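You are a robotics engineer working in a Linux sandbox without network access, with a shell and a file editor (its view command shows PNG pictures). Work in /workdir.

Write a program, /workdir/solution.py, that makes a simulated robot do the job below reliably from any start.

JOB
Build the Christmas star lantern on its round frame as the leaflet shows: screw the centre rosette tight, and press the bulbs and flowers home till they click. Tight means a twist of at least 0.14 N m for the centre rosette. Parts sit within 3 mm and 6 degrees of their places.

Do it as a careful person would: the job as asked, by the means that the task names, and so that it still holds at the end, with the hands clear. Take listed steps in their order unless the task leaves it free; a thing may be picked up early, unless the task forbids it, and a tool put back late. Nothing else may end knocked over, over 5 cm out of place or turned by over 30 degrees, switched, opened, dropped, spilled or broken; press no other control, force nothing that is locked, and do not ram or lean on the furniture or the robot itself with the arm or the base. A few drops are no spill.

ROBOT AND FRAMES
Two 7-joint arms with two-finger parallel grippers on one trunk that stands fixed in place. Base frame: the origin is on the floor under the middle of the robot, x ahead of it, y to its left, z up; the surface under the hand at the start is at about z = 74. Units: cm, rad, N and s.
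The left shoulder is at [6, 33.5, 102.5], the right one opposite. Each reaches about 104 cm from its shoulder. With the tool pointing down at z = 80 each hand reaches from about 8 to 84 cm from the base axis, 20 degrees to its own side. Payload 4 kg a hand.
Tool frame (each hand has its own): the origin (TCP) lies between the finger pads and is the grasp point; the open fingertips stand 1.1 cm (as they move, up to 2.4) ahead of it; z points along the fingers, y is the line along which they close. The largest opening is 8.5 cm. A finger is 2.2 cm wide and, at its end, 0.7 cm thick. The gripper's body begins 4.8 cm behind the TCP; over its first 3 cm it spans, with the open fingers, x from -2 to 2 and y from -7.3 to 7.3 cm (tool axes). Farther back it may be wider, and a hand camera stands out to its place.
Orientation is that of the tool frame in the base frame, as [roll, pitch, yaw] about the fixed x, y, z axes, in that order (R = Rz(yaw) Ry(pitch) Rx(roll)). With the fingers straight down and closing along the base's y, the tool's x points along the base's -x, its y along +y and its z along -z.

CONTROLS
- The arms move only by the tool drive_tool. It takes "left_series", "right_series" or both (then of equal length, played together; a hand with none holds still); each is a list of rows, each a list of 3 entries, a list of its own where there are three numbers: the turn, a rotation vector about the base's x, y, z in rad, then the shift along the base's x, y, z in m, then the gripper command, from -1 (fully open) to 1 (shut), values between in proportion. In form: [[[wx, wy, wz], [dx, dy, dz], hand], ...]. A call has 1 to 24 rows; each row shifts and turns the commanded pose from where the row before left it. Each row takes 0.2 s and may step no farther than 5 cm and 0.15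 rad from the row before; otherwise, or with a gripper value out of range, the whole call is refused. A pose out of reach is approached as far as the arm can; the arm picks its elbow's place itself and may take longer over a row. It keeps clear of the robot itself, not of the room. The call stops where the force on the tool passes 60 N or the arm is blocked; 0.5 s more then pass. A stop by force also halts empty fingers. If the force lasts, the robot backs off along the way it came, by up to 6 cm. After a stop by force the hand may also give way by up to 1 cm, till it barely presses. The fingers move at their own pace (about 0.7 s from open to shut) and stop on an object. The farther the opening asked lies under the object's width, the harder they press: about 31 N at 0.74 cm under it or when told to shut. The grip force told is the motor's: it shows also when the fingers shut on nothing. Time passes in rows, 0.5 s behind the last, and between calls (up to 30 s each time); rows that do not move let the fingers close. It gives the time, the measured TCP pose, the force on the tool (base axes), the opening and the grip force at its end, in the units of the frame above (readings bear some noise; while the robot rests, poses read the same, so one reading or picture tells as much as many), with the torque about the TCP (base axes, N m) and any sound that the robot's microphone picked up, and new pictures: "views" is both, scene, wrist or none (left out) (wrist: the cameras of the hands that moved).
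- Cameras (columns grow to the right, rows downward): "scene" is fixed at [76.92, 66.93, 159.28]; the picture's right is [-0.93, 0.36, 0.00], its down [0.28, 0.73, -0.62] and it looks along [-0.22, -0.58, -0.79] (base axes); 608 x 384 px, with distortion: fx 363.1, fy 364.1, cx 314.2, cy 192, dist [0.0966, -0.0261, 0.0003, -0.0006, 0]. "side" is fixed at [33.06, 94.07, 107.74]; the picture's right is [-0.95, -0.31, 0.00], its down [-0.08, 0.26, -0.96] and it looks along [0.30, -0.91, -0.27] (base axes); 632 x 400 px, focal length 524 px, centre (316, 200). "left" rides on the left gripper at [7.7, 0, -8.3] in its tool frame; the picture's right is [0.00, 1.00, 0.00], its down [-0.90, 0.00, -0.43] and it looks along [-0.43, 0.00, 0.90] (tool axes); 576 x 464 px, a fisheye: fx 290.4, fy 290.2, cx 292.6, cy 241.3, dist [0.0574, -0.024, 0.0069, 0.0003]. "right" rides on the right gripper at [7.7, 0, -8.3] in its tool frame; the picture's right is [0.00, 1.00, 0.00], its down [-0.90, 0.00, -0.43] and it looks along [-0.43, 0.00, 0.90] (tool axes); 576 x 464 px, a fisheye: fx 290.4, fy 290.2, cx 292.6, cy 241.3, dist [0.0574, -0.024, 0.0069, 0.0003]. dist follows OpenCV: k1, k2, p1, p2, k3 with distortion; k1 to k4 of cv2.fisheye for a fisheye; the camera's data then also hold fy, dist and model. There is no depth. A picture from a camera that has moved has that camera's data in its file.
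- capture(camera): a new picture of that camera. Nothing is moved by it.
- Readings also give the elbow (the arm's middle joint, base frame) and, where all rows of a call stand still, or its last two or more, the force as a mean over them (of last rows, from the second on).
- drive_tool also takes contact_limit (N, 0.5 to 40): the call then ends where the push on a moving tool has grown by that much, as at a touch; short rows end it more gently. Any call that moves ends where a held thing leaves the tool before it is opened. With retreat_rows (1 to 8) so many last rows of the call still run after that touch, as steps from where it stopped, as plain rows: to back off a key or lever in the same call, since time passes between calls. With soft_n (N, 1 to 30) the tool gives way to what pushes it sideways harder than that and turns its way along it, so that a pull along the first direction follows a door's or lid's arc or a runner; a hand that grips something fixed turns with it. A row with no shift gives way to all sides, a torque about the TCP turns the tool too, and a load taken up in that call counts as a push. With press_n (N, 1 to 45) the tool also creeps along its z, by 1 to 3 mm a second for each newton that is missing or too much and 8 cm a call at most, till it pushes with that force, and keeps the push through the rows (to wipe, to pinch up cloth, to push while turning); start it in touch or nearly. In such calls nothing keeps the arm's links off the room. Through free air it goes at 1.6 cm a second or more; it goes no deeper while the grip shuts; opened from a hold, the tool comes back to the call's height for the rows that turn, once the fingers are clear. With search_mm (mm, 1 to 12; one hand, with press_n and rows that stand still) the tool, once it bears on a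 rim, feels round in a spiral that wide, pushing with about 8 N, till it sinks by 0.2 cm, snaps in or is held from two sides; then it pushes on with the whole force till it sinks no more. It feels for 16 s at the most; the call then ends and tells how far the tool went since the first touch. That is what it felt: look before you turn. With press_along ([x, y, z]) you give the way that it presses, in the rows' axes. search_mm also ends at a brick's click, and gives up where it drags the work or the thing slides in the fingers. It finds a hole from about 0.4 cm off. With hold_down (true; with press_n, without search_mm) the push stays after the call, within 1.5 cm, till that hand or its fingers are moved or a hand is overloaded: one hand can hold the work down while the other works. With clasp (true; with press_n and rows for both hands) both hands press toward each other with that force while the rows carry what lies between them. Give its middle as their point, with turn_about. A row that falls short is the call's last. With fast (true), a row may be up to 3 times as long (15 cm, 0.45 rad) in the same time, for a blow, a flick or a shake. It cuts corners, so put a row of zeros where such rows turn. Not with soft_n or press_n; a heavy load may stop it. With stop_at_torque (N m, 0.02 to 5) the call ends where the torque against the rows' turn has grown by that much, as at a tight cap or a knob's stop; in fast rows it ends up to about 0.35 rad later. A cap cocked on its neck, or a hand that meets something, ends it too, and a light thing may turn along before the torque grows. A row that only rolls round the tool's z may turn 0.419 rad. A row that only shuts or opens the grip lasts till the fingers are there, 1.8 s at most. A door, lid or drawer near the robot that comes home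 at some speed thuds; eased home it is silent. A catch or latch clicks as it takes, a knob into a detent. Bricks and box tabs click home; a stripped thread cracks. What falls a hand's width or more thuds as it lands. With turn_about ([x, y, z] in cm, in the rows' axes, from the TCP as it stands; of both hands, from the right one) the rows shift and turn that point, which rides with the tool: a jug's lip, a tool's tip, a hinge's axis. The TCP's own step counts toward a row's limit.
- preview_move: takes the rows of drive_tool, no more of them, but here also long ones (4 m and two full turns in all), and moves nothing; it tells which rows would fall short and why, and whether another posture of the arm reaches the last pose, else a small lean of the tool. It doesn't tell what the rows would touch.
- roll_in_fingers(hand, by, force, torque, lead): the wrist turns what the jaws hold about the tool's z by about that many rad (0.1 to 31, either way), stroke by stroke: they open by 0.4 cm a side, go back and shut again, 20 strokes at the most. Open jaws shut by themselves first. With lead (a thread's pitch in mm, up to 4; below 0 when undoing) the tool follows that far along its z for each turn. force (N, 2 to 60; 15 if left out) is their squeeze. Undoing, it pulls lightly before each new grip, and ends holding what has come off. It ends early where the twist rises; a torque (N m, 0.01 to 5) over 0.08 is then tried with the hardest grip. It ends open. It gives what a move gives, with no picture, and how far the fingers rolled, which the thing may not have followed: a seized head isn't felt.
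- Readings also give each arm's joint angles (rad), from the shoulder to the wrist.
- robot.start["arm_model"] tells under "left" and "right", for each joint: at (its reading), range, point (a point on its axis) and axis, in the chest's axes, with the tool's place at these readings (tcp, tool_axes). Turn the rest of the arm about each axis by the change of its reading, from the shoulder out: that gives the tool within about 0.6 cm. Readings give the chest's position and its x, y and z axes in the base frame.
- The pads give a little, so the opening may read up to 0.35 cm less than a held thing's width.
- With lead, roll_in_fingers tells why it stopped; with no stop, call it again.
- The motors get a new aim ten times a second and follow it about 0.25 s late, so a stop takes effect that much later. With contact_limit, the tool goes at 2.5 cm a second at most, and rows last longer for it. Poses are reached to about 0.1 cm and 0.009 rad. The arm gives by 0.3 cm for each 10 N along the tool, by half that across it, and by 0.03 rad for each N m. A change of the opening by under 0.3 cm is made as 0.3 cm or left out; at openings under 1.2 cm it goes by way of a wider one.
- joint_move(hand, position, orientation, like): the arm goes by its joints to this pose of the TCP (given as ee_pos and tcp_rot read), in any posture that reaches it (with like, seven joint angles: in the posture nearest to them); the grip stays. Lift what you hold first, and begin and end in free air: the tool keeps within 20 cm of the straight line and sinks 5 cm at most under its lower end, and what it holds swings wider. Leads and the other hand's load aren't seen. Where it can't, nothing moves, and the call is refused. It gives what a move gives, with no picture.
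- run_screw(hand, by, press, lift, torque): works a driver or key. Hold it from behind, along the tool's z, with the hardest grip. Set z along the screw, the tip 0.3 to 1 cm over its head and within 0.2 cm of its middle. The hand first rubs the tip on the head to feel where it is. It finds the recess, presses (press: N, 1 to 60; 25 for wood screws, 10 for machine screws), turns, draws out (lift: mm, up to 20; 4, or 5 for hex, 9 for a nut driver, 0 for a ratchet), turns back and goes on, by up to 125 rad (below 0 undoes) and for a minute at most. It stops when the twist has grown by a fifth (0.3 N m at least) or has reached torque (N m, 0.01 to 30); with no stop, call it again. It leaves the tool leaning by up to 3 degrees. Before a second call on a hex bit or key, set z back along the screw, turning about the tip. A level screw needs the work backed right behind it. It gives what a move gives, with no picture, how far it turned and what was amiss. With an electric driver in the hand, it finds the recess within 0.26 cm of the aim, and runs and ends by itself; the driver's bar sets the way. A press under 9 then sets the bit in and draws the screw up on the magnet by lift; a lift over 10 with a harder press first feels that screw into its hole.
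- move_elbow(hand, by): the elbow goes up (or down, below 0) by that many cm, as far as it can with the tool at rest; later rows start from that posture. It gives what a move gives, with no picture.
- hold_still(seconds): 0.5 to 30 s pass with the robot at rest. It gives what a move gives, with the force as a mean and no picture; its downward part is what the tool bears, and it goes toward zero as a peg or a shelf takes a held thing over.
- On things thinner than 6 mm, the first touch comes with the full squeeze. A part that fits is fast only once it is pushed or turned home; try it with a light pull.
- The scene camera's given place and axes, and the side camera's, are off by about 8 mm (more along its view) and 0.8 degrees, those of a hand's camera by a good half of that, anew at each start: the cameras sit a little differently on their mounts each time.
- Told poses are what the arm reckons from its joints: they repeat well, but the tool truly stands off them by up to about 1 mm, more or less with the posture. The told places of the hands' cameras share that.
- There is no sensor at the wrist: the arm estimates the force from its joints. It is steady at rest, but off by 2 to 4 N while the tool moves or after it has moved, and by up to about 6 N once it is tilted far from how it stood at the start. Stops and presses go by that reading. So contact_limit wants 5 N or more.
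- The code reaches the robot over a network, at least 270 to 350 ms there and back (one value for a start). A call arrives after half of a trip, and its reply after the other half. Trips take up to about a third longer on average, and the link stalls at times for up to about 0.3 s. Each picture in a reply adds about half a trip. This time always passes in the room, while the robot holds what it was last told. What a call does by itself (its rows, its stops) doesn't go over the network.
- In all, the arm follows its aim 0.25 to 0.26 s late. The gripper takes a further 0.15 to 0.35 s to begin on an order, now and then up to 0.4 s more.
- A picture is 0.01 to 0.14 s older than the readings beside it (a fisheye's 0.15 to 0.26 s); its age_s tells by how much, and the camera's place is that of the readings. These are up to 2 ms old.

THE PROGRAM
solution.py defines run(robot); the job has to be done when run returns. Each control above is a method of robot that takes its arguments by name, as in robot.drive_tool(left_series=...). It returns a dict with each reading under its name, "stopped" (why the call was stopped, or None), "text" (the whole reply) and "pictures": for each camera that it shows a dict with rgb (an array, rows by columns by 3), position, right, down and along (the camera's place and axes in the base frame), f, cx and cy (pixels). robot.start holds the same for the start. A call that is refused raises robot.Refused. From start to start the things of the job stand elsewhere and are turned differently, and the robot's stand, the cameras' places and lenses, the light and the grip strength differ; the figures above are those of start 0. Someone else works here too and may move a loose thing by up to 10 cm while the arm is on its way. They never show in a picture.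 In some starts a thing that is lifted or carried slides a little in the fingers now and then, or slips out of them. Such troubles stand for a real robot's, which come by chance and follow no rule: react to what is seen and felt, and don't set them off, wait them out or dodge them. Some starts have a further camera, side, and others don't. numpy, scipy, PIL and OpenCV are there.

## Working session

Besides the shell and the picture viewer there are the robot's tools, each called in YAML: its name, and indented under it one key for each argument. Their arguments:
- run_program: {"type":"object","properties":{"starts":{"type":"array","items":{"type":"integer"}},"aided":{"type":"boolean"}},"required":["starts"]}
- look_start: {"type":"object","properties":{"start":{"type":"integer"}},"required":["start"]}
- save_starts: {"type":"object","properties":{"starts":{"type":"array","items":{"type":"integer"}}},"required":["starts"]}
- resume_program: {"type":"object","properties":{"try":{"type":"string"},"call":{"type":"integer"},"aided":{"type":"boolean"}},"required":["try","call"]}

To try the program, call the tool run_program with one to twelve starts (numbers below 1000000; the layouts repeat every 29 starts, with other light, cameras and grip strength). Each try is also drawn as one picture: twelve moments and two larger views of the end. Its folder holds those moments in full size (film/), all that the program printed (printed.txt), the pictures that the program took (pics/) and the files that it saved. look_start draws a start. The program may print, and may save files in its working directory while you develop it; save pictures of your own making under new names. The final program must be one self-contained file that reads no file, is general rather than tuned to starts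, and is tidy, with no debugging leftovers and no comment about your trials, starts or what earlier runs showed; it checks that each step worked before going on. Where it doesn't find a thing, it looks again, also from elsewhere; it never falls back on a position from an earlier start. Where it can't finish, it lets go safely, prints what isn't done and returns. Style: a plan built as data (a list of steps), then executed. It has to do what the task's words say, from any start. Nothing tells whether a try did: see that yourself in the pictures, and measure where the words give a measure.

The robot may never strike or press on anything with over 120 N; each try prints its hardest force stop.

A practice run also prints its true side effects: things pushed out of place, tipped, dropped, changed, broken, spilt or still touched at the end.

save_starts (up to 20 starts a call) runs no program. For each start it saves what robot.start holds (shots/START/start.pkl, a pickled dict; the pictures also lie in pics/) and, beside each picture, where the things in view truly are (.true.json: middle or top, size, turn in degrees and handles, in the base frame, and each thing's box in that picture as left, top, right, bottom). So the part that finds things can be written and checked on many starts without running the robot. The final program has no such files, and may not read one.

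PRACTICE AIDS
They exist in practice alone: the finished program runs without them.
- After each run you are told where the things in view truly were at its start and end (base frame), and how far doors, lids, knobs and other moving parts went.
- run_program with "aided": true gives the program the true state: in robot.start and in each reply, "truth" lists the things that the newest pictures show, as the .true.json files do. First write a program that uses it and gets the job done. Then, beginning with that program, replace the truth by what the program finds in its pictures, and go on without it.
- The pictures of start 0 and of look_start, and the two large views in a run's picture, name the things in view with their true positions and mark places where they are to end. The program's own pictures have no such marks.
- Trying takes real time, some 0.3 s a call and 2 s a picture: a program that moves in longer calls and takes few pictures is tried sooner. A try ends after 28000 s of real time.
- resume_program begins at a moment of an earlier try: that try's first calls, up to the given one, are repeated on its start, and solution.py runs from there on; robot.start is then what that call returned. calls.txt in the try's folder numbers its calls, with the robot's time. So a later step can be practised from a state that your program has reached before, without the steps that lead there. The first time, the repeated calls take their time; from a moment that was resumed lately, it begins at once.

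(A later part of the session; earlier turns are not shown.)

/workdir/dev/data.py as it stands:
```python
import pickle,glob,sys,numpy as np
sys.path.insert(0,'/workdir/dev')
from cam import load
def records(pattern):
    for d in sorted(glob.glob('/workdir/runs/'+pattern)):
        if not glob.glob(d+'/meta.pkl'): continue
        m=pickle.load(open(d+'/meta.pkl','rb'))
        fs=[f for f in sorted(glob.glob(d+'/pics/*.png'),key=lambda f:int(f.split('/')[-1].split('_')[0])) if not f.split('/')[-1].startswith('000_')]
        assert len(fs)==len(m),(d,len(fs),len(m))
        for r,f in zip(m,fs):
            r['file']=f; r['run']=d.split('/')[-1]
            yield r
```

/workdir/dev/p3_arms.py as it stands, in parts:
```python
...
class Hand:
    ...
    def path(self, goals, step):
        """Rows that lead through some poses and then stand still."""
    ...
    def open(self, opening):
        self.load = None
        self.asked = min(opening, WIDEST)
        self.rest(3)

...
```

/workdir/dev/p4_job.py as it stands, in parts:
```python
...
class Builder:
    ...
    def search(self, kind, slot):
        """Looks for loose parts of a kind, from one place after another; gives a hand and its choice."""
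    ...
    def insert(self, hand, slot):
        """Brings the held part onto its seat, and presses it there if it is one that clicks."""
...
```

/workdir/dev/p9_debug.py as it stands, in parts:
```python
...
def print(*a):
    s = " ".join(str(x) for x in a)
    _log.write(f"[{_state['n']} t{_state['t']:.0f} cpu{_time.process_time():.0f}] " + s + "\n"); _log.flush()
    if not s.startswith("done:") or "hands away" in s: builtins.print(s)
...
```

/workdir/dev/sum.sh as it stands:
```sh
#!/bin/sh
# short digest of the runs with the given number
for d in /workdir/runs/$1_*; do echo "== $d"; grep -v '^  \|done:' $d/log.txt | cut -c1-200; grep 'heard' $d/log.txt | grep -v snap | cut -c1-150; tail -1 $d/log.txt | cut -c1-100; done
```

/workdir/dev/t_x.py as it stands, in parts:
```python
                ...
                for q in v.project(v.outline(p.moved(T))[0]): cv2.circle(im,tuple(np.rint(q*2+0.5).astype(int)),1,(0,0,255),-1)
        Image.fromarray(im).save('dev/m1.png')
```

run_program:
  starts: [6,9,10,12,13,14]
  aided: true

```text
start 6: the program ran to its end; ended at 878 s after 456 calls; force stops 0; side effects: none; picture: runs/025_start6/film.png
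truly, at the start (base frame, cm): round lantern frame middle [59.8, 0.1, 76.1], turned -88.0 degrees; star point middle [53.8, 40.6, 75.4], turned -90.0 degrees; star point middle [54.3, 32.2, 75.4], turned -87.0 degrees; star point middle [54.8, 23.8, 75.4], turned -84.0 degrees; star point middle [67.7, 37.4, 75.4], turned 90.0 degrees; star point middle [68.2, 28.7, 75.4], turned 93.0 degrees; lantern bulb middle [69.9, -23.3, 77.0], turned -96.0 degrees; shell flower middle [50.9, -22.2, 75.5], turned -96.0 degrees; lantern bulb middle [69.4, -27.8, 77.0], turned -96.0 degrees; shell flower middle [50.0, -30.1, 75.5], turned -96.0 degrees; lantern bulb middle [68.8, -32.3, 77.0], turned -96.0 degrees; shell flower middle [49.1, -38.1, 75.5], turned -96.0 degrees; lantern bulb middle [68.3, -36.7, 77.0], turned -96.0 degrees; shell flower middle [60.3, -23.2, 75.5], turned -96.0 degrees; lantern bulb middle [67.8, -41.2, 77.0], turned -96.0 degrees; shell flower middle [59.4, -31.2, 75.5], turned -96.0 degrees
truly, at the end (base frame, cm): round lantern frame middle [59.7, 0.4, 76.1], turned -89.0 degrees; star point middle [52.6, -4.2, 76.2], turned 127.0 degrees; star point middle [66.5, 0.5, 76.2], turned -89.0 degrees; star point middle [61.2, -6.9, 76.2], turned -161.0 degrees; star point middle [61.1, 7.8, 76.2], turned -17.0 degrees; star point middle [52.4, 4.8, 76.2], turned 55.0 degrees; lantern bulb middle [53.5, -3.6, 78.2], turned -75.0 degrees; shell flower middle [48.0, 0.2, 76.3], turned -111.0 degrees; lantern bulb middle [53.4, 4.2, 78.2], turned -57.0 degrees; shell flower middle [55.5, -9.9, 76.3], turned -41.0 degrees; lantern bulb middle [65.4, 0.5, 78.2], turned -67.0 degrees; shell flower middle [67.6, -5.9, 76.3], turned -102.0 degrees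; lantern bulb middle [60.7, 6.7, 78.2], turned -54.0 degrees; shell flower middle [67.4, 6.8, 76.3], turned -73.0 degrees; lantern bulb middle [60.9, -5.9, 78.2], turned -64.0 degrees; shell flower middle [55.3, 10.6, 76.3], turned -49.0 degrees
done: take the hands away

start 9: the program ran to its end; ended at 852 s after 461 calls; force stops 0; side effects: none; picture: runs/025_start9/film.png
truly, at the start (base frame, cm): round lantern frame middle [64.1, 5.1, 76.1], turned -91.0 degrees; star point middle [57.4, 46.7, 75.4], turned -91.0 degrees; star point middle [57.6, 38.3, 75.4], turned -88.0 degrees; star point middle [57.9, 29.9, 75.4], turned -85.0 degrees; star point middle [71.2, 43.1, 75.4], turned 89.0 degrees; star point middle [71.5, 34.4, 75.4], turned 92.0 degrees; lantern bulb middle [75.9, -19.7, 77.0], turned -98.0 degrees; shell flower middle [57.0, -18.2, 75.5], turned -98.0 degrees; lantern bulb middle [75.3, -24.1, 77.0], turned -98.0 degrees; shell flower middle [55.9, -26.1, 75.5], turned -98.0 degrees; lantern bulb middle [74.7, -28.6, 77.0], turned -98.0 degrees; shell flower middle [54.9, -34.0, 75.5], turned -98.0 degrees; lantern bulb middle [74.1, -33.1, 77.0], turned -98.0 degrees; shell flower middle [66.4, -19.4, 75.5], turned -98.0 degrees; lantern bulb middle [73.6, -37.5, 77.0], turned -98.0 degrees; shell flower middle [65.3, -27.3, 75.5], turned -98.0 degrees
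truly, at the end (base frame, cm): round lantern frame middle [64.1, 5.1, 76.1], turned -92.0 degrees; star point middle [65.3, -2.3, 76.2], turned -164.0 degrees; star point middle [70.9, 4.9, 76.2], turned -92.0 degrees; star point middle [65.7, 12.5, 76.2], turned -19.0 degrees; star point middle [56.8, 0.7, 76.2], turned 125.0 degrees; star point middle [57.0, 9.9, 76.2], turned 52.0 degrees; lantern bulb middle [65.0, -1.2, 78.2], turned -81.0 degrees; shell flower middle [52.4, 5.4, 76.3], turned -68.0 degrees; lantern bulb middle [57.7, 1.4, 78.2], turned -93.0 degrees; shell flower middle [59.5, -5.1, 76.3], turned -87.0 degrees; lantern bulb middle [57.9, 9.1, 78.2], turned -61.0 degrees; shell flower middle [71.7, -1.5, 76.3], turned -105.0 degrees; lantern bulb middle [65.4, 11.3, 78.2], turned -57.0 degrees; shell flower middle [72.1, 11.2, 76.3], turned -78.0 degrees; lantern bulb middle [69.8, 5.0, 78.2], turned -72.0 degrees; shell flower middle [60.1, 15.5, 76.3], turned -51.0 degrees
lay star point 1: the star point is no longer where it was seen
done: take the hands away

start 10: the program ran to its end; ended at 925 s after 488 calls; force stops 0; side effects: none; picture: runs/025_start10/film.png
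truly, at the start (base frame, cm): round lantern frame middle [59.4, 11.7, 76.1], turned -90.0 degrees; star point middle [52.5, 49.8, 75.4], turned -92.0 degrees; star point middle [52.7, 41.4, 75.4], turned -89.0 degrees; star point middle [52.9, 32.9, 75.4], turned -86.0 degrees; star point middle [66.3, 46.0, 75.4], turned 88.0 degrees; star point middle [66.5, 37.4, 75.4], turned 91.0 degrees; lantern bulb middle [67.6, -11.4, 77.0], turned -94.0 degrees; shell flower middle [48.6, -11.1, 75.5], turned -94.0 degrees; lantern bulb middle [67.3, -15.9, 77.0], turned -94.0 degrees; shell flower middle [48.0, -19.1, 75.5], turned -94.0 degrees; lantern bulb middle [67.0, -20.4, 77.0], turned -94.0 degrees; shell flower middle [47.5, -27.0, 75.5], turned -94.0 degrees; lantern bulb middle [66.7, -24.9, 77.0], turned -94.0 degrees; shell flower middle [58.1, -11.7, 75.5], turned -94.0 degrees; lantern bulb middle [66.4, -29.4, 77.0], turned -94.0 degrees; shell flower middle [57.5, -19.7, 75.5], turned -94.0 degrees
truly, at the end (base frame, cm): round lantern frame middle [59.4, 11.7, 76.1], turned -90.0 degrees; star point middle [60.9, 4.4, 76.2], turned -162.0 degrees; star point middle [66.2, 11.7, 76.2], turned -89.0 degrees; star point middle [60.8, 19.0, 76.2], turned -18.0 degrees; star point middle [52.2, 7.1, 76.2], turned 126.0 degrees; star point middle [52.2, 16.3, 76.2], turned 54.0 degrees; lantern bulb middle [60.6, 5.4, 78.2], turned -75.0 degrees; shell flower middle [47.7, 11.6, 76.3], turned -116.0 degrees; lantern bulb middle [53.2, 7.8, 78.2], turned -73.0 degrees; shell flower middle [55.2, 1.4, 76.3], turned -130.0 degrees; lantern bulb middle [53.1, 15.5, 78.2], turned -69.0 degrees; shell flower middle [67.3, 5.4, 76.3], turned -103.0 degrees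; lantern bulb middle [60.5, 18.0, 78.2], turned -66.0 degrees; shell flower middle [67.2, 18.1, 76.3], turned -71.0 degrees; lantern bulb middle [65.1, 11.7, 78.2], turned -64.0 degrees; shell flower middle [55.1, 21.9, 76.3], turned -50.0 degrees
lay star point 1: the fingers missed the star point
lay star point 3: the star point slipped from the fingers
done: take the hands away

start 12: the program ran to its end; ended at 860 s after 472 calls; force stops 0; side effects: none; picture: runs/025_start12/film.png
truly, at the start (base frame, cm): round lantern frame middle [65.2, 9.0, 76.1], turned -90.0 degrees; star point middle [59.7, 50.8, 75.4], turned -97.0 degrees; star point middle [59.1, 42.4, 75.4], turned -94.0 degrees; star point middle [58.4, 34.0, 75.4], turned -91.0 degrees; star point middle [73.1, 45.7, 75.4], turned 83.0 degrees; star point middle [72.4, 37.1, 75.4], turned 86.0 degrees; lantern bulb middle [73.3, -11.8, 77.0], turned -88.0 degrees; shell flower middle [54.3, -13.5, 75.5], turned -88.0 degrees; lantern bulb middle [73.5, -16.3, 77.0], turned -88.0 degrees; shell flower middle [54.6, -21.5, 75.5], turned -88.0 degrees; lantern bulb middle [73.6, -20.8, 77.0], turned -88.0 degrees; shell flower middle [55.0, -29.5, 75.5], turned -88.0 degrees; lantern bulb middle [73.8, -25.3, 77.0], turned -88.0 degrees; shell flower middle [63.8, -13.1, 75.5], turned -88.0 degrees; lantern bulb middle [74.0, -29.8, 77.0], turned -88.0 degrees; shell flower middle [64.1, -21.1, 75.5], turned -88.0 degrees
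truly, at the end (base frame, cm): round lantern frame middle [65.1, 8.9, 76.1], turned -90.0 degrees; star point middle [66.6, 1.6, 76.2], turned -162.0 degrees; star point middle [66.6, 16.3, 76.2], turned -18.0 degrees; star point middle [72.0, 8.9, 76.2], turned -90.0 degrees; star point middle [57.9, 4.4, 76.2], turned 126.0 degrees; star point middle [57.9, 13.6, 76.2], turned 54.0 degrees; lantern bulb middle [66.2, 2.7, 78.2], turned -69.0 degrees; shell flower middle [53.4, 9.0, 76.3], turned -63.0 degrees; lantern bulb middle [58.9, 5.1, 78.2], turned -65.0 degrees; shell flower middle [60.8, -1.3, 76.3], turned -81.0 degrees; lantern bulb middle [58.9, 12.8, 78.2], turned -64.0 degrees; shell flower middle [72.9, 2.6, 76.3], turned -58.0 degrees; lantern bulb middle [66.3, 15.2, 78.2], turned -45.0 degrees; shell flower middle [73.0, 15.3, 76.3], turned -77.0 degrees; lantern bulb middle [70.8, 8.9, 78.2], turned -58.0 degrees; shell flower middle [60.9, 19.2, 76.3], turned -50.0 degrees
lay star point 5: the fingers missed the star point
done: take the hands away

start 13: the program ran to its end; ended at 850 s after 455 calls; force stops 0; side effects: none; picture: runs/025_start13/film.png
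truly, at the start (base frame, cm): round lantern frame middle [60.3, 10.7, 76.1], turned -87.0 degrees; star point middle [52.6, 49.4, 75.4], turned -91.0 degrees; star point middle [52.9, 41.0, 75.4], turned -88.0 degrees; star point middle [53.2, 32.5, 75.4], turned -85.0 degrees; star point middle [66.4, 45.8, 75.4], turned 89.0 degrees; star point middle [66.7, 37.2, 75.4], turned 92.0 degrees; lantern bulb middle [70.7, -11.2, 77.0], turned -87.0 degrees; shell flower middle [51.8, -13.1, 75.5], turned -87.0 degrees; lantern bulb middle [70.9, -15.7, 77.0], turned -87.0 degrees; shell flower middle [52.2, -21.1, 75.5], turned -87.0 degrees; lantern bulb middle [71.1, -20.2, 77.0], turned -87.0 degrees; shell flower middle [52.6, -29.1, 75.5], turned -87.0 degrees; lantern bulb middle [71.4, -24.7, 77.0], turned -87.0 degrees; shell flower middle [61.3, -12.7, 75.5], turned -87.0 degrees; lantern bulb middle [71.6, -29.2, 77.0], turned -87.0 degrees; shell flower middle [61.7, -20.7, 75.5], turned -87.0 degrees
truly, at the end (base frame, cm): round lantern frame middle [60.2, 10.6, 76.1], turned -87.0 degrees; star point middle [62.1, 3.4, 76.2], turned -160.0 degrees; star point middle [67.1, 11.0, 76.2], turned -87.0 degrees; star point middle [53.3, 5.8, 76.2], turned 129.0 degrees; star point middle [52.9, 14.9, 76.2], turned 57.0 degrees; star point middle [61.4, 18.1, 76.2], turned -16.0 degrees; lantern bulb middle [61.6, 4.4, 78.2], turned -67.0 degrees; shell flower middle [48.5, 10.1, 76.3], turned -60.0 degrees; lantern bulb middle [54.2, 6.5, 78.2], turned -64.0 degrees; shell flower middle [56.4, 0.2, 76.3], turned -41.0 degrees; lantern bulb middle [53.8, 14.2, 78.2], turned -60.0 degrees; shell flower middle [68.3, 4.6, 76.3], turned -101.0 degrees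; lantern bulb middle [61.1, 17.0, 78.2], turned -58.0 degrees; shell flower middle [67.8, 17.3, 76.3], turned -71.0 degrees; lantern bulb middle [65.9, 10.9, 78.2], turned -54.0 degrees; shell flower middle [55.5, 20.7, 76.3], turned -47.0 degrees
done: take the hands away

start 14: the program ran to its end; ended at 879 s after 448 calls; force stops 0; side effects: none; picture: runs/025_start14/film.png
truly, at the start (base frame, cm): round lantern frame middle [59.7, 10.7, 76.1], turned -86.0 degrees; star point middle [52.6, 50.6, 75.4], turned -94.0 degrees; star point middle [52.4, 42.1, 75.4], turned -91.0 degrees; star point middle [52.2, 33.7, 75.4], turned -88.0 degrees; star point middle [66.2, 46.1, 75.4], turned 86.0 degrees; star point middle [66.0, 37.5, 75.4], turned 89.0 degrees; lantern bulb middle [68.8, -11.2, 77.0], turned -84.0 degrees; shell flower middle [50.0, -14.3, 75.5], turned -84.0 degrees; lantern bulb middle [69.3, -15.6, 77.0], turned -84.0 degrees; shell flower middle [50.9, -22.2, 75.5], turned -84.0 degrees; lantern bulb middle [69.8, -20.1, 77.0], turned -84.0 degrees; shell flower middle [51.8, -30.2, 75.5], turned -84.0 degrees; lantern bulb middle [70.3, -24.6, 77.0], turned -84.0 degrees; shell flower middle [59.5, -13.2, 75.5], turned -84.0 degrees; lantern bulb middle [70.8, -29.0, 77.0], turned -84.0 degrees; shell flower middle [60.4, -21.2, 75.5], turned -84.0 degrees
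truly, at the end (base frame, cm): round lantern frame middle [59.6, 10.6, 76.1], turned -86.0 degrees; star point middle [61.5, 3.4, 76.2], turned -158.0 degrees; star point middle [66.4, 11.0, 76.2], turned -86.0 degrees; star point middle [52.7, 5.7, 76.2], turned 130.0 degrees; star point middle [52.2, 14.7, 76.2], turned 58.0 degrees; star point middle [60.7, 18.1, 76.2], turned -14.0 degrees; lantern bulb middle [61.1, 4.4, 78.2], turned -62.0 degrees; shell flower middle [47.9, 9.9, 76.3], turned -20.0 degrees; lantern bulb middle [53.6, 6.4, 78.2], turned -59.0 degrees; shell flower middle [56.0, 0.1, 76.3], turned -38.0 degrees; lantern bulb middle [53.1, 14.1, 78.2], turned -57.0 degrees; shell flower middle [67.8, 4.8, 76.3], turned -10.0 degrees; lantern bulb middle [60.3, 17.0, 78.2], turned -53.0 degrees; shell flower middle [67.0, 17.4, 76.3], turned -72.0 degrees; lantern bulb middle [65.3, 11.0, 78.2], turned -50.0 degrees; shell flower middle [54.7, 20.6, 76.3], turned -46.0 degrees
done: take the hands away
```

```bash
cd /workdir; sh dev/sum.sh 025; cat > dev/anom.py <<'EOF'
import re,sys,glob,numpy as np
def vec(s): return np.array([float(x) for x in s.split()])
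for d in sorted(glob.glob('/workdir/runs/'+sys.argv[1])):
    print('==',d); step=''
    for l in open(d+'/log.txt'):
        l=l.rstrip(); show=False
        m=re.search(r'\] (\w+) ',l); tag=m and m.group(1)
        sup=re.search(r'support=([\d.]+)',l); sup=sup and float(sup.group(1))
        lean=re.search(r' l([\d.]+) ',l); lean=lean and float(lean.group(1))
        if tag=='held':
            v=vec(re.search(r'moved=\[(.*?)\]',l).group(1)); show=np.linalg.norm(v[:3])>0.3 or np.linalg.norm(v[3:5])>2 or sup<0.55
        elif tag=='follow':
            v=vec(re.search(r'moved=\[(.*?)\]',l).group(1)); seen=float(re.search(r'seen=([\d.]+)',l).group(1)); show=seen>0.3 and(np.linalg.norm(v[:2])>0.35 or sup<0.65)
        elif tag=='sits':
            v=vec(re.search(r'off=\[(.*?)\]',l).group(1)); show=np.linalg.norm(v[:2])>0.2 or sup<0.66
        elif tag=='near': show=sup<0.62 or lean>1
        elif tag in('searched','pushed','preview','refused'): show=True
        elif tag=='shut': show=float(re.search(r'cost=([\d.]+)',l).group(1))>5 or abs(float(re.search(r'opening=([\d.]+)',l).group(1))-float(re.search(r'width=([\d.]+)',l).group(1)))>0.3
        elif tag=='heard': show='snap' not in l
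        if not l.startswith('  ') and 'done:' not in l: show=True
        if show: print(l[:190])
EOF
python dev/anom.py '025*'
```

```text
== /workdir/runs/025_start10
[36 t89 cpu5] lay star point 1: the fingers missed the star point
[101 t190 cpu15] lay star point 3: the star point slipped from the fingers
[488 t924 cpu45] done: take the hands away
== /workdir/runs/025_start12
[132 t232 cpu20] lay star point 5: the fingers missed the star point
[472 t860 cpu42] done: take the hands away
== /workdir/runs/025_start13
[455 t850 cpu39] done: take the hands away
== /workdir/runs/025_start14
[448 t879 cpu37] done: take the hands away
== /workdir/runs/025_start6
[456 t878 cpu39] done: take the hands away
== /workdir/runs/025_start9
[32 t78 cpu5] lay star point 1: the star point is no longer where it was seen
[461 t852 cpu41] done: take the hands away
== /workdir/runs/025_start10
  [36] shut [51.61 41.33 74.74] y1.3 l0.0 opening=0. width=4.7 cost=0.13 off=[ 0.47 -0.05  1.16] tilt=[ 1.26 15.   -0.  ]
[36 t89 cpu5] lay star point 1: the fingers missed the star point
[101 t190 cpu15] lay star point 3: the star point slipped from the fingers
  [179] sits [53.25 15.55 75.54] y144.0 l0.0 support=0.64 seen=1. shares=[1.   0.69 0.6  0.5 ] off=[ 0.03  0.02 -0.  ]
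  [316] held [49.89 -1.35 79.59] y-25.7 l0.0 support=0.91 seen=1. shares=[1.   0.85] moved=[ 0.11  0.01 -0.53 -0.16  0.37 -7.78] opening=4.1
== /workdir/runs/025_start12
  [132] shut [58.48 50.97 74.72] y-7.3 l0.0 opening=0. width=4.7 cost=0.52 off=[-0.01  0.02  0.01] tilt=[-7.34 15.    0.  ]
[132 t232 cpu20] lay star point 5: the fingers missed the star point
  [355] held [65.71  6.28 81.29] y29.8 l0.0 support=0.7 seen=1. shares=[0.7] moved=[ 0.23  0.21 -0.    0.26 -0.11 -0.  ] opening=1.99
  [380] held [61.96 11.64 81.4 ] y42.3 l0.0 support=0.81 seen=1. shares=[0.81] moved=[ 0.32  0.24 -0.   -0.09 -0.08 -0.  ] opening=1.99
== /workdir/runs/025_start13
== /workdir/runs/025_start14
  [88] held [48.21 17.41 79.83] y147.5 l0.0 support=0.57 seen=0.99 shares=[0.09 1.   0.71 0.57] moved=[ 0.01  0.02 -0.31 -0.03  0.16 -0.39] opening=4.64
  [311] held [67.76  4.83 77.12] y102.2 l0.0 support=0.94 seen=1. shares=[1.   0.89] moved=[-0.03  0.01 -0.32  0.03 -0.05 -0.09] opening=4.13
== /workdir/runs/025_start6
  [259] held [42.53 -2.5  79.7 ] y1.8 l0.0 support=0.91 seen=1. shares=[1.   0.85] moved=[ 0.    0.05 -0.39 -0.25  0.01 -0.05] opening=4.12
  [264] searched [47.99  0.43 75.63] y1.2 l0.8 gap=0.17 hand=F[0.9, -0.92, 9.77] w4.12 [23.8 22.8  0.2] the right tool went since the first touch: [-0.12, 0.46, -0.08]
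== /workdir/runs/025_start9
  [32] near [56.51 37.95 74.76] y-0.1 l3.0 support=0.2 seen=1. shares=[0.25 0.15 0.24 0.14]
[32 t78 cpu5] lay star point 1: the star point is no longer where it was seen
  [78] searched [65.52 11.63 75.63] y70.0 l0.9 gap=0.11 hand=F[-1.13, 0.06, 6.12] w4.63 [69.8 14.2 -0.1] the left tool went since the first touch: [-0.02, 0.3, -1.66] | stopped in row 8 (lef
```

View /workdir/runs/025_start10/film.png

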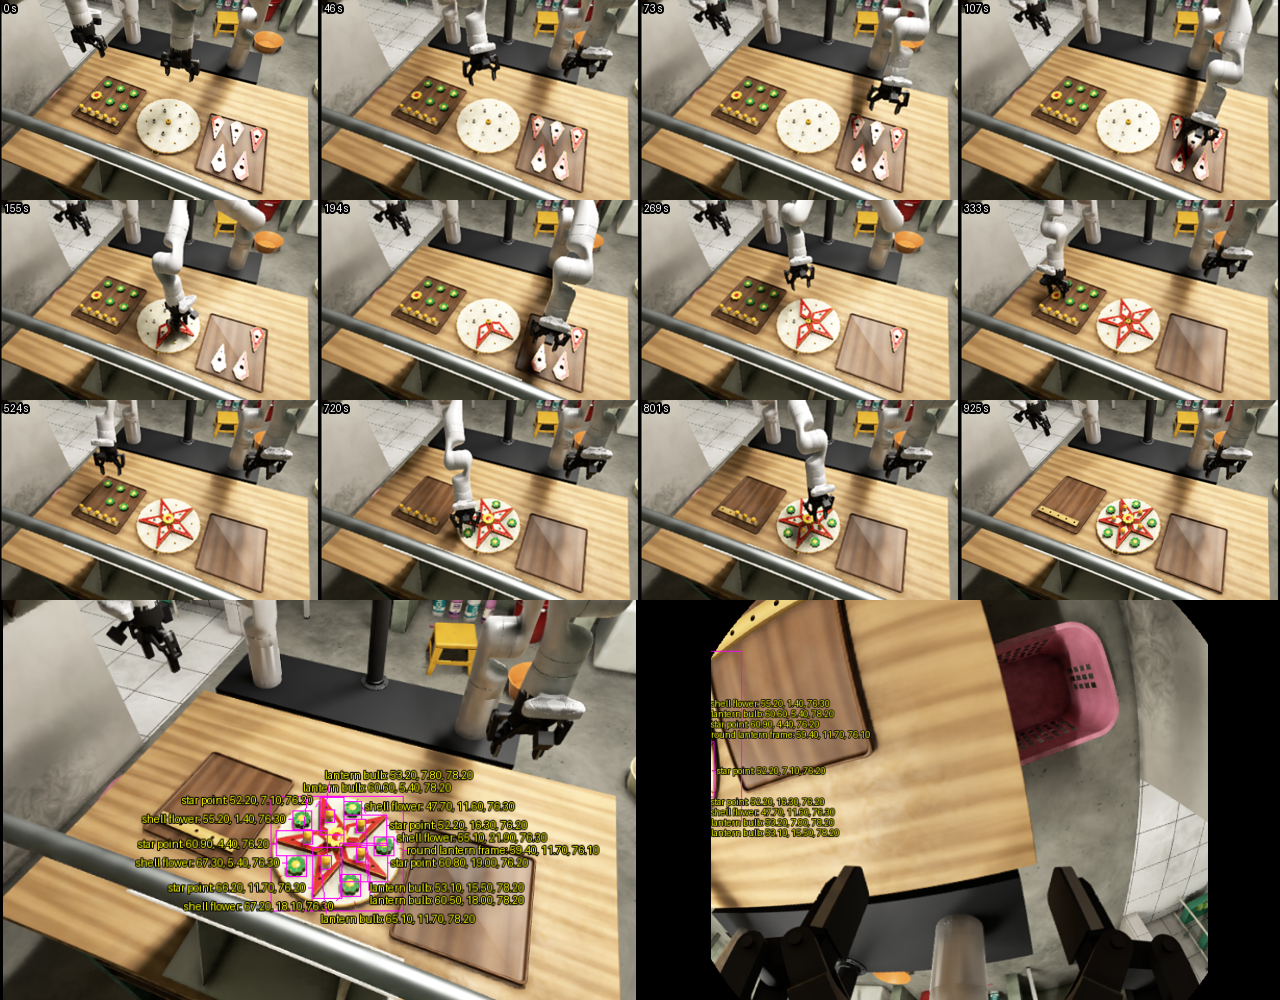

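```bash
cd /workdir; awk '/^  \[(2[7-9]|3[0-9]|4[0-9]|5[0-3])\]|^\[(3|4)[0-9] /' runs/025_start10/log.txt | cut -c1-250; echo; awk '/^  \[(12[3-9]|13[0-9]|14[0-9])\]|^\[(13|14)[0-9] /' runs/025_start12/log.txt | cut -c1-250; echo;  awk '/^  \[(9[0-9]|10[0-9]|11[0-9])\]|^\[(10)[0-9] /' runs/025_start10/log.txt | cut -c1-250; sed -n 30,42p runs/025_start10/calls.txt | cut -c1-200
```

```text
  [27] spotted star p[51.63 41.37 74.74]l0 star p[51.78 32.94 74.74]l0 star p[67.6  37.46 74.74]l0 star p[67.4  46.   74.74]l0 star p[51.44 49.82 74.74]l0 cost=[0.13 0.13  inf  inf 0.18] others=0.
  [30] near [51.6  41.31 74.74] y1.2 l0.0 support=0.99 seen=1. shares=[1.   1.   1.   0.99]
  [32] near [51.63 41.35 74.74] y1.3 l0.0 support=0.74 seen=1. shares=[0.84 1.   0.71 0.66]
  [32] crossed [51.6  41.35 74.63] y1.3 l0.0 over_level=-0.11
  [36] shut [51.61 41.33 74.74] y1.3 l0.0 opening=0. width=4.7 cost=0.13 off=[ 0.47 -0.05  1.16] tilt=[ 1.26 15.   -0.  ]
[36 t89 cpu5] lay star point 1: the fingers missed the star point
  [41] spotted star p[67.56 37.42 74.74]l0 star p[67.35 45.94 74.74]l0 star p[57.82 41.   74.74]l0 star p[51.78 32.91 74.74]l0 star p[51.43 49.78 74.74]l0 cost=[ inf  inf 0.12 0.13 0.18] others=0.
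  [44] near [57.85 40.97 74.74] y-4.4 l0.0 support=0.99 seen=1. shares=[1.   1.   1.   0.99]
  [46] near [57.9  41.01 74.74] y-4.3 l0.0 support=0.76 seen=1. shares=[0.81 1.   0.76 0.7 ]
  [46] crossed [57.86 41.02 74.62] y-4.3 l0.0 over_level=-0.12
  [50] shut [57.88 40.99 74.74] y-4.3 l0.0 opening=4.64 width=4.7 cost=0.12 off=[ 0.   -0.    0.06] tilt=[-4.31 15.   -0.  ]

  [123] spotted star p[58.48 50.91 74.72]l0 cost=[0.52] others=0.
  [126] near [58.46 50.94 74.72] y-7.4 l0.0 support=0.97 seen=1. shares=[0.88 1.   0.98 0.99]
  [128] near [58.5  50.99 74.72] y-7.4 l0.0 support=0.86 seen=1. shares=[0.78 1.   0.87 0.86]
  [128] crossed [58.47 51.   74.59] y-7.4 l0.0 over_level=-0.12
  [132] shut [58.48 50.97 74.72] y-7.3 l0.0 opening=0. width=4.7 cost=0.52 off=[-0.01  0.02  0.01] tilt=[-7.34 15.    0.  ]
[132 t232 cpu20] lay star point 5: the fingers missed the star point
  [137] spotted star p[60.81 43.34 74.72]l0 cost=[0.41] others=0.
  [140] near [60.78 43.27 74.72] y-1.2 l0.0 support=0.99 seen=1. shares=[1.   1.   0.98 0.99]
  [142] near [60.81 43.33 74.72] y-1.3 l0.0 support=0.79 seen=1. shares=[0.78 1.   0.76 0.77]
  [142] crossed [60.78 43.33 74.58] y-1.3 l0.0 over_level=-0.13
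  [146] shut [60.8  43.3  74.72] y-1.2 l0.0 opening=4.77 width=4.7 cost=0.41 off=[-0.02  0.02 -0.01] tilt=[-1.23 15.   -0.  ]

  [92] near [67.64 37.43 74.74] y-178.5 l0.0 support=0.96 seen=1. shares=[0.81 1.   0.98 1.  ]
  [94] near [67.73 37.39 74.74] y-178.7 l0.0 support=0.8 seen=1. shares=[0.81 1.   0.86 0.71]
  [94] crossed [67.7  37.41 74.55] y-178.7 l0.0 over_level=-0.19
  [98] shut [67.68 37.41 74.74] y-178.8 l0.0 opening=4.6 width=4.7 cost=0.05 off=[-0.03 -0.04  0.01] tilt=[ 1.24 15.   -0.  ]
  [101] stopped stopped in row 1 (left hand): the held thing left the tool; the commanded pose is now the measured one 
[101 t190 cpu15] lay star point 3: the star point slipped from the fingers
  [106] spotted star p[67.54 45.96 74.74]l0 star p[67.73 37.41 74.74]l0 cost=[0.09 0.05] others=0.
  [109] near [67.61 37.4  74.74] y-178.5 l0.0 support=0.96 seen=1. shares=[0.78 0.92 1.   1.  ]
  [111] near [67.73 37.41 74.74] y-178.6 l0.0 support=0.84 seen=1. shares=[1.   1.   0.89 0.69]
  [111] crossed [67.69 37.4  74.48] y-178.6 l0.0 over_level=-0.26
  [115] shut [67.67 37.41 74.74] y-178.6 l0.0 opening=4.6 width=4.7 cost=0.05 off=[-0.02 -0.03  0.03] tilt=[ 1.4 15.  -0. ]
  [119] held [48.4  19.08 80.11] y144.6 l0.0 support=0.65 seen=0.99 shares=[0.09 0.69 0.83 0.73] moved=[ 0.07  0.02 -0.   -0.04 -0.25 -0.08] opening=4.6
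  [119] follow [58.6  11.71 75.49] y0.5 l0.0 support=0.9 seen=0.65 moved=[ 0.01 -0.02 -0.04 -0.    0.    0.11]
30 79.2 s capture
31 81.3 s drive_tool
32 81.7 s capture
33 82.3 s preview_move
34 84.0 s drive_tool
35 86.5 s drive_tool
36 89.3 s drive_tool
37 91.6 s drive_tool
38 93.3 s drive_tool
39 94.5 s drive_tool
40 96.3 s joint_move
41 96.7 s capture
42 99.9 s preview_move
```

```bash
cd /workdir; cat > dev/pics.py <<'EOF'
import sys; sys.path.insert(0,'dev')
from data import *
from PIL import Image
import cv2
tiles=[]
for a in sys.argv[1:]:
    run,lo,hi=a.split(':')
    for r in records(run):
        if int(lo)<=r['n']<=int(hi):
            im=np.array(Image.open(r['file']).convert('RGB')); cv2.putText(im,f"{r['run'][4:]} {r['n']}",(5,25),0,0.8,(255,255,0),2); tiles.append(im)
while len(tiles)%3: tiles.append(tiles[0]*0)
Image.fromarray(np.vstack([np.hstack(tiles[i:i+3]) for i in range(0,len(tiles),3)])).save('dev/m1.png')
EOF
python dev/pics.py 025_start10:30:41 025_start12:126:137
```

```text
(no output)
```

View /workdir/dev/m1.png

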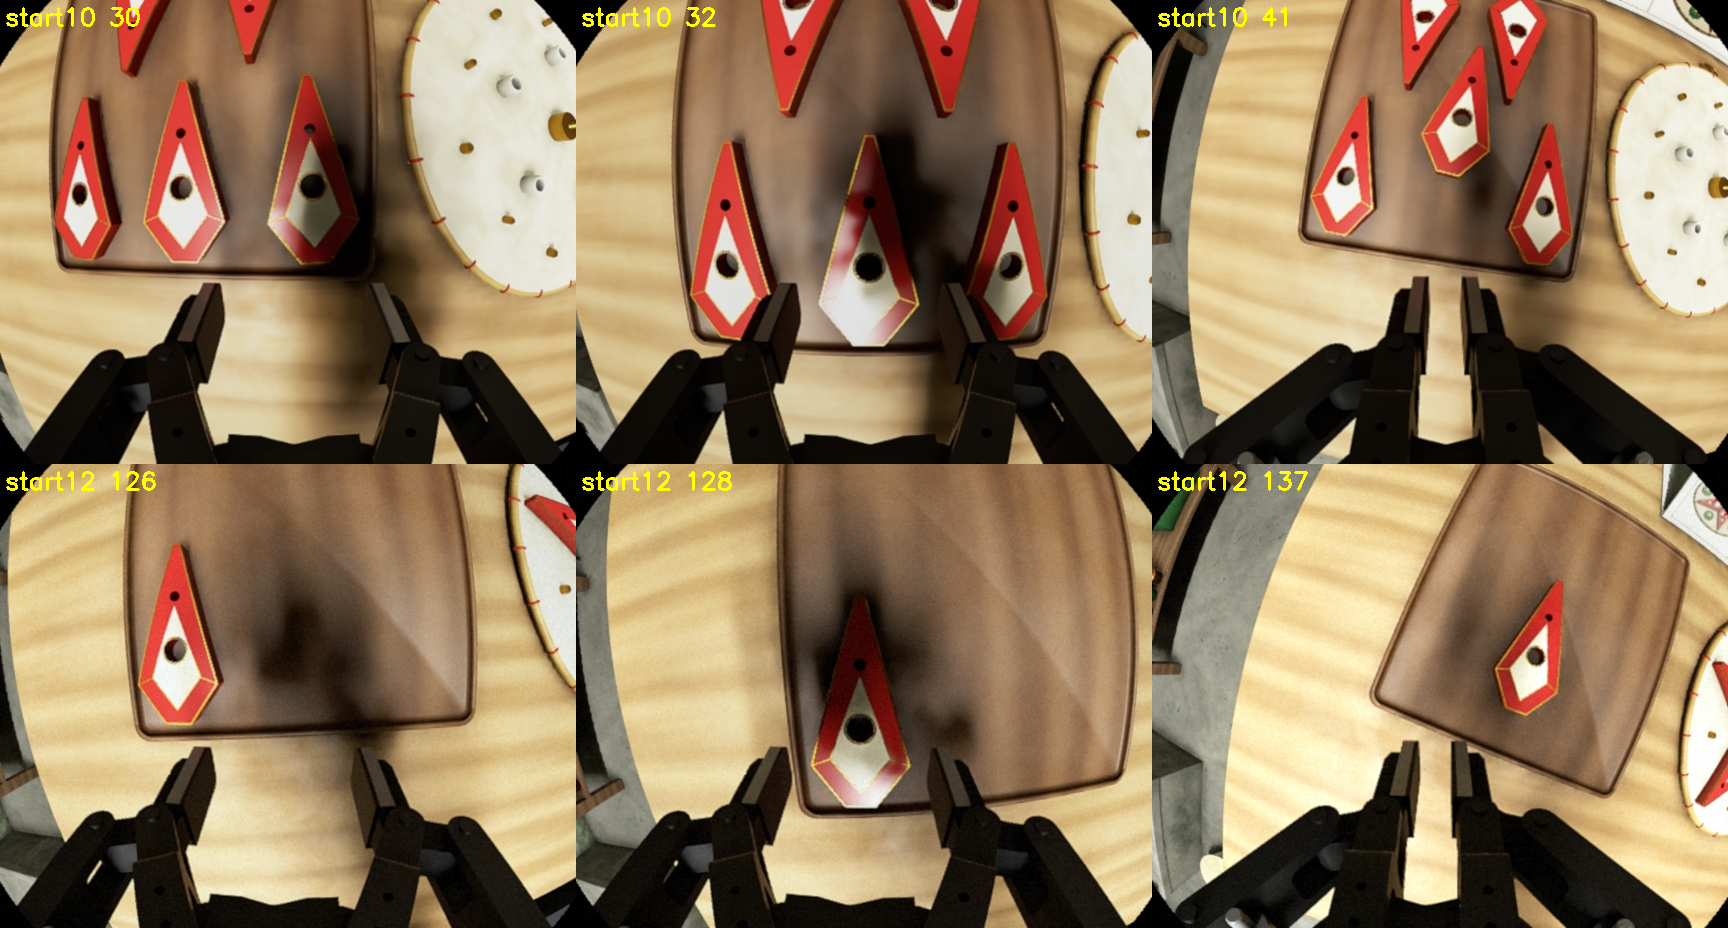

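```bash
cd /workdir; cat > dev/l.sh <<'EOF'
#!/bin/sh
# l.sh RUN FROM TO
awk -v a=$2 -v b=$3 '{s=$0; sub(/^ *\[/,"",s); n=s+0; if(n>=a&&n<=b) print}' /workdir/runs/$1/log.txt | cut -c1-${4:-230}
EOF
sh dev/l.sh 025_start6 255 270; echo; sh dev/l.sh 025_start9 69 83; echo; sh dev/l.sh 025_start10 312 328; echo; sh dev/l.sh 025_start14 305 320; echo; sh dev/l.sh 025_start12 351 365; grep -h "felt" runs/025*/log.txt | awk '{for(i=1;i<=NF;i++) if($i~/^gap=/) printf "%s ", substr($i,5)} NR%16==0{print ""}'
```

```text
  [255] shut [ 50.82 -22.13  74.66] y16.0 l0.0 opening=4.12 width=4.3 cost=0.65 off=[-0.08  0.02 -0.01] tilt=[38.54 22.   -0.  ]
  [259] held [42.53 -2.5  79.7 ] y1.8 l0.0 support=0.91 seen=1. shares=[1.   0.85] moved=[ 0.    0.05 -0.39 -0.25  0.01 -0.05] opening=4.12
  [259] follow [58.81  0.12 75.39] y1.8 l0.0 support=0.95 seen=0.69 moved=[-0.   -0.05 -0.06 -0.    0.   -0.02]
  [261] held [48.03 -0.22 77.31] y1.7 l0.0 support=0.9 seen=1. shares=[1.   0.83] moved=[-0.04  0.13 -0.    0.    0.   -0.19] opening=4.12
  [261] follow [58.8   0.17 75.41] y1.9 l0.0 support=0.9 seen=0.86 moved=[-0.01  0.05 -0.05 -0.    0.    0.08]
  [263] stopped stopped in row 9 (right hand): the force on the tool changed by as much as was asked; the commanded pose now lies on the row's line, as far along as the tool got 
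  [263] felt [48.07 -0.09 75.76] y1.7 l0.5 gap=0.31 hand=F[1.3, -0.3, 3.8] w4.12 [24.4 22.5  0.2] stopped in row 9 (right hand): the force on the tool changed by as much as was asked; the commanded pose now lies on the row's line,
  [264] searched [47.99  0.43 75.63] y1.2 l0.8 gap=0.17 hand=F[0.9, -0.92, 9.77] w4.12 [23.8 22.8  0.2] the right tool went since the first touch: [-0.12, 0.46, -0.08]
  [265] pressed [47.99  0.46 75.6 ] y1.0 l1.3 gap=0.14 hand=F[-0.58, -1.57, 16.43] w4.12 [23.7 23.3  0.2] 
  [266] heard heard: snap 
  [266] pressed [47.98  0.44 75.49] y1.1 l1.7 gap=0.04 hand=F[-1.06, -2.13, 23.74] w4.12 [23.7 23.7  0.3] heard: snap
  [270] follow [58.74  0.43 75.38] y0.8 l0.0 support=0.94 seen=0.93 moved=[-0.06  0.26 -0.07  0.    0.   -1.03]
  [270] sits [47.93  0.26 75.53] y-178.9 l0.0 support=0.99 seen=1. shares=[1.   0.98] off=[-0.01 -0.01 -0.  ]
[270 t601 cpu28] done: press flower 3 home

  [69] shut [56.85 29.85 74.72] y4.0 l0.0 opening=4.63 width=4.7 cost=1.48 off=[ 0.04 -0.01  0.04] tilt=[ 4.01 15.    0.  ]
  [73] held [63.54  5.87 80.19] y69.9 l0.0 support=0.75 seen=0.96 shares=[0.25 0.15 0.94 0.83] moved=[ 0.06  0.15 -0.    0.22  0.1   0.12] opening=4.63
  [73] follow [63.32  5.24 75.5 ] y-2.0 l0.0 support=0.94 seen=0.52 moved=[ 0.    0.01 -0.02 -0.    0.   -0.03]
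  [75] held [65.58 11.47 78.24] y69.9 l0.0 support=0.84 seen=0.96 shares=[0.62 0.23 0.95 0.86] moved=[-0.03 -0.02 -0.    0.    0.   -0.03] opening=4.63
  [75] follow [63.28  5.23 75.52] y-1.7 l0.0 support=0.85 seen=0.14 moved=[-0.04 -0.01 -0.    0.    0.    0.23]
  [77] stopped stopped in row 6 (left hand): the force on the tool changed by as much as was asked; the commanded pose now lies on the row's line, as far along as the tool got 
  [77] felt [65.53 11.35 77.28] y69.8 l0.1 gap=1.76 hand=F[-0.9, 0.8, 1.3] w4.63 [69.6 15.  -0.4] stopped in row 6 (left hand): the force on the tool changed by as much as was asked; the commanded pose now lies on the row's line, 
  [78] stopped stopped in row 8 (left hand): it sank and bears again, or is held from two sides; the commanded pose is now the measured one 
  [78] searched [65.52 11.63 75.63] y70.0 l0.9 gap=0.11 hand=F[-1.13, 0.06, 6.12] w4.63 [69.8 14.2 -0.1] the left tool went since the first touch: [-0.02, 0.3, -1.66] | stopped in row 8 (left hand): it sank and bears again, or is 
  [82] follow [63.28  5.21 75.53] y-1.9 l0.0 support=0.93 seen=0.91 moved=[-0.04 -0.02  0.01 -0.   -0.    0.08]
  [82] sits [65.51 11.43 75.52] y70.1 l0.0 support=0.97 seen=1. shares=[0.94 0.85 0.98 0.99] off=[-0.01  0.01 -0.  ]
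[82 t154 cpu11] done: lay star point 2

  [312] shut [ 47.98 -19.05  74.74] y18.2 l0.0 opening=4.26 width=4.3 cost=0.6 off=[ 0.02 -0.    0.05] tilt=[63.2 22.  -0. ]
  [316] held [49.89 -1.35 79.59] y-25.7 l0.0 support=0.91 seen=1. shares=[1.   0.85] moved=[ 0.11  0.01 -0.53 -0.16  0.37 -7.78] opening=4.1
  [316] follow [58.45 11.68 75.47] y0.3 l0.0 support=0.84 seen=0.84 moved=[ 0.03  0.03 -0.07 -0.   -0.   -0.01]
  [318] held [55.13  1.44 77.36] y-17.6 l0.0 support=0.89 seen=1. shares=[0.96 0.83] moved=[ 0.05  0.06 -0.   -0.14 -0.1   0.13] opening=4.1
  [318] follow [58.46 11.72 75.47] y0.2 l0.0 support=0.78 seen=0.87 moved=[ 0.01  0.04 -0.07 -0.   -0.   -0.07]
  [320] felt [55.23  1.52 75.61] y-18.1 l0.3 gap=0.07 hand=F[-1.7, -0.4, 6.4] w4.1 [34.6 22.4 -0. ] 
  [321] pressed [55.25  1.52 75.59] y-18.1 l0.7 gap=0.05 hand=F[-4.3, -2.17, 16.27] w4.1 [34.6 22.8  0. ] 
  [322] heard heard: snap 
  [322] pressed [55.22  1.47 75.48] y-18.1 l1.1 gap=-0.06 hand=F[-4.92, -1.92, 23.28] w4.1 [34.6 23.2  0. ] heard: snap
  [326] follow [58.47 11.67 75.47] y0.2 l0.0 support=0.82 seen=0.94 moved=[ 0.01 -0.05 -0.07 -0.   -0.    0.  ]
  [326] sits [55.16  1.38 75.61] y-108.1 l0.0 support=0.98 seen=1. shares=[1.   0.97] off=[-0.01 -0.   -0.  ]
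[326 t679 cpu37] done: press flower 4 home

  [305] shut [ 51.78 -30.2   74.72] y28.9 l0.0 opening=4.13 width=4.3 cost=0.53 off=[ 0.05  0.04 -0.02] tilt=[-38.61  22.     0.  ]
  [309] held [62.95  1.42 80.16] y102.9 l0.0 support=0.87 seen=1. shares=[1.   0.77] moved=[ 0.01  0.08 -0.   -0.12 -0.01  0.29] opening=4.13
  [309] follow [58.69 10.59 75.48] y3.5 l0.0 support=0.86 seen=0.77 moved=[-0.01 -0.03 -0.04 -0.   -0.    0.01]
  [311] held [67.76  4.83 77.12] y102.2 l0.0 support=0.94 seen=1. shares=[1.   0.89] moved=[-0.03  0.01 -0.32  0.03 -0.05 -0.09] opening=4.13
  [311] follow [58.69 10.58 75.46] y3.4 l0.0 support=0.86 seen=0.52 moved=[-0.   -0.01 -0.05 -0.    0.   -0.09]
  [313] felt [67.85  4.79 75.35] y102.2 l0.1 gap=-0.17 hand=F[-3.2, 0.6, 0.2] w4.13 [34.6 22.1  0.1] 
  [314] heard heard: snap 
  [314] pressed [67.83  4.82 75.23] y102.2 l1.0 gap=-0.29 hand=F[-7.06, -1.57, 13.62] w4.13 [34.6 23.1  0.1] heard: snap
  [318] follow [58.7  10.61 75.47] y3.5 l0.0 support=0.93 seen=0.82 moved=[ 0.01  0.03 -0.05 -0.    0.    0.09]
  [318] sits [67.8   4.79 75.59] y-32.9 l0.0 support=0.99 seen=1. shares=[1.   0.98] off=[-0.01 -0.02 -0.  ]
[318 t682 cpu32] done: press flower 5 home

  [351] shut [ 73.89 -29.61  74.92] y0.0 l0.0 opening=1.99 width=2. cost=0.04 off=[ 0.02 -0.02  0.02] tilt=[ 0. 20. -0.]
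  [355] held [65.71  6.28 81.29] y29.8 l0.0 support=0.7 seen=1. shares=[0.7] moved=[ 0.23  0.21 -0.    0.26 -0.11 -0.  ] opening=1.99
  [355] follow [64.17  9.07 75.45] y-0.0 l0.0 support=0.91 seen=0.7 moved=[ 0.01 -0.02 -0.07 -0.    0.    0.06]
  [357] held [70.75  9.05 78.16] y30.2 l0.0 support=0.69 seen=1. shares=[0.69] moved=[ 0.03  0.01 -0.    0.09 -0.15  0.  ] opening=1.99
  [357] follow [64.19  9.05 75.45] y-0.0 l0.0 support=0.91 seen=0.36 moved=[ 0.03 -0.02 -0.07 -0.    0.   -0.  ]
  [359] felt [70.92  9.11 76.16] y29.7 l0.3 gap=0.04 hand=F[1.0, -0.2, 4.4] w1.99 [29.7 20.  -0.1] 
  [360] heard heard: snap 
  [360] pressed [71.02  9.16 76.04] y29.7 l0.8 gap=-0.07 hand=F[-2.32, -2.16, 14.81] w1.99 [29.6 20.5  0. ] heard: snap
  [364] follow [64.18  9.09 75.41] y-0.0 l0.0 support=0.87 seen=0.75 moved=[-0.02  0.04 -0.11 -0.    0.   -0.02]
  [364] sits [70.78  9.1  76.19] y-0.0 l0.0 support=0.85 seen=1. shares=[0.85] off=[0.   0.01 0.  ]
[364 t705 cpu38] done: press bulb 1 home
0.03 0.1 0.04 0.07 0.04 0.44 0.14 0.14 0.11 0.07 0.14 0.08 0.1 0.06 0.1 0.12 
0.05 0.11 0.09 0.04 0.05 0.49 0.16 0.08 0.16 0.15 0.14 0.04 0.12 0.14 0.08 0.07 
0.03 0.04 0.05 0.06 0.08 0.48 0.15 0.19 0.16 0.15 0.15 0.13 0.08 0.12 0.05 0.11 
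0.06 0.04 0.05 0.05 0.02 0.46 0.19 0.15 0.15 0.14 -0.17 0.11 0.14 0.03 0.09 0.11 
0.02 0.06 0.06 0.04 -0.01 0.48 0.13 0.14 0.31 0.2 0.17 0.1 0.08 0.09 0.03 0.07 
0.05 1.76 0.05 0.06 0.05 0.4 0.15 0.16 0.18 0.14 0.12 -0.2 0.1 0.06 0.04 0.07 
```

```bash
cd /workdir; cat dev/held_truth.py; python dev/held_truth.py '025*' | tail -30
```

```text
import pickle,numpy as np,sys,glob
sys.path.insert(0,'/workdir')
NAME={'star point':'point','flower':'flower','bulb':'bulb','centre rosette':'rosette'}
for d in sorted(glob.glob('/workdir/runs/'+sys.argv[1])):
    m=pickle.load(open(d+'/meta.pkl','rb'))
    print(d)
    for r in m:
        if r['kind'] and r['truth']:
            P=r['tool']@r['held']
            c=[t for t in r['truth'] if NAME[r['kind']] in t['name']]
            if not c: continue
            ctr={'star point':[1.19,0,0.8],'flower':[0,0,0.9],'bulb':[0,0,2.25]}[r['kind']]
            p=P[:3,:3]@ctr+P[:3,3]
            t=min(c,key=lambda t:np.linalg.norm(np.array(t['centre'])-p))
            e=np.array(t['centre'])-p
            if len(sys.argv)>2 or np.abs(e).max()>0.25 or t['tilt']>1:
                print('  ',r['n'],r['kind'],'err',np.round(e,2),'tilt',t['tilt'],'foot',t['foot_top_z'],'mine %.2f'%P[2,3],'w',r['opening'])
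/workdir/runs/025_start10
   316 flower err [ 0.12 -0.04 -0.62] tilt 3 foot [79.4, 81.4] mine 80.12 w 4.1
   318 flower err [ 0.01  0.03 -0.16] tilt 3 foot [77.1, 79.2] mine 77.36 w 4.1
/workdir/runs/025_start12
   64 star point err [ 0.01  0.09 -0.26] tilt 0 foot [79.9, 81.5] mine 80.16 w 4.72
   380 bulb err [ 0.25  0.01 -0.15] tilt 0 foot [81.2, 85.7] mine 81.40 w 1.99
   382 bulb err [-0.22 -0.29 -0.19] tilt 0 foot [78.0, 82.5] mine 78.14 w 1.99
/workdir/runs/025_start13
   368 bulb err [-0.02 -0.27 -0.04] tilt 0 foot [78.1, 82.6] mine 78.19 w 1.97
/workdir/runs/025_start14
/workdir/runs/025_start6
   259 flower err [-0.02  0.06 -0.49] tilt 4 foot [79.4, 81.6] mine 80.09 w 4.12
   261 flower err [-0.08  0.05 -0.11] tilt 4 foot [77.0, 79.2] mine 77.31 w 4.12
/workdir/runs/025_start9
   424 bulb err [-0.26  0.08 -0.1 ] tilt 0 foot [78.1, 82.6] mine 78.15 w 1.97
```

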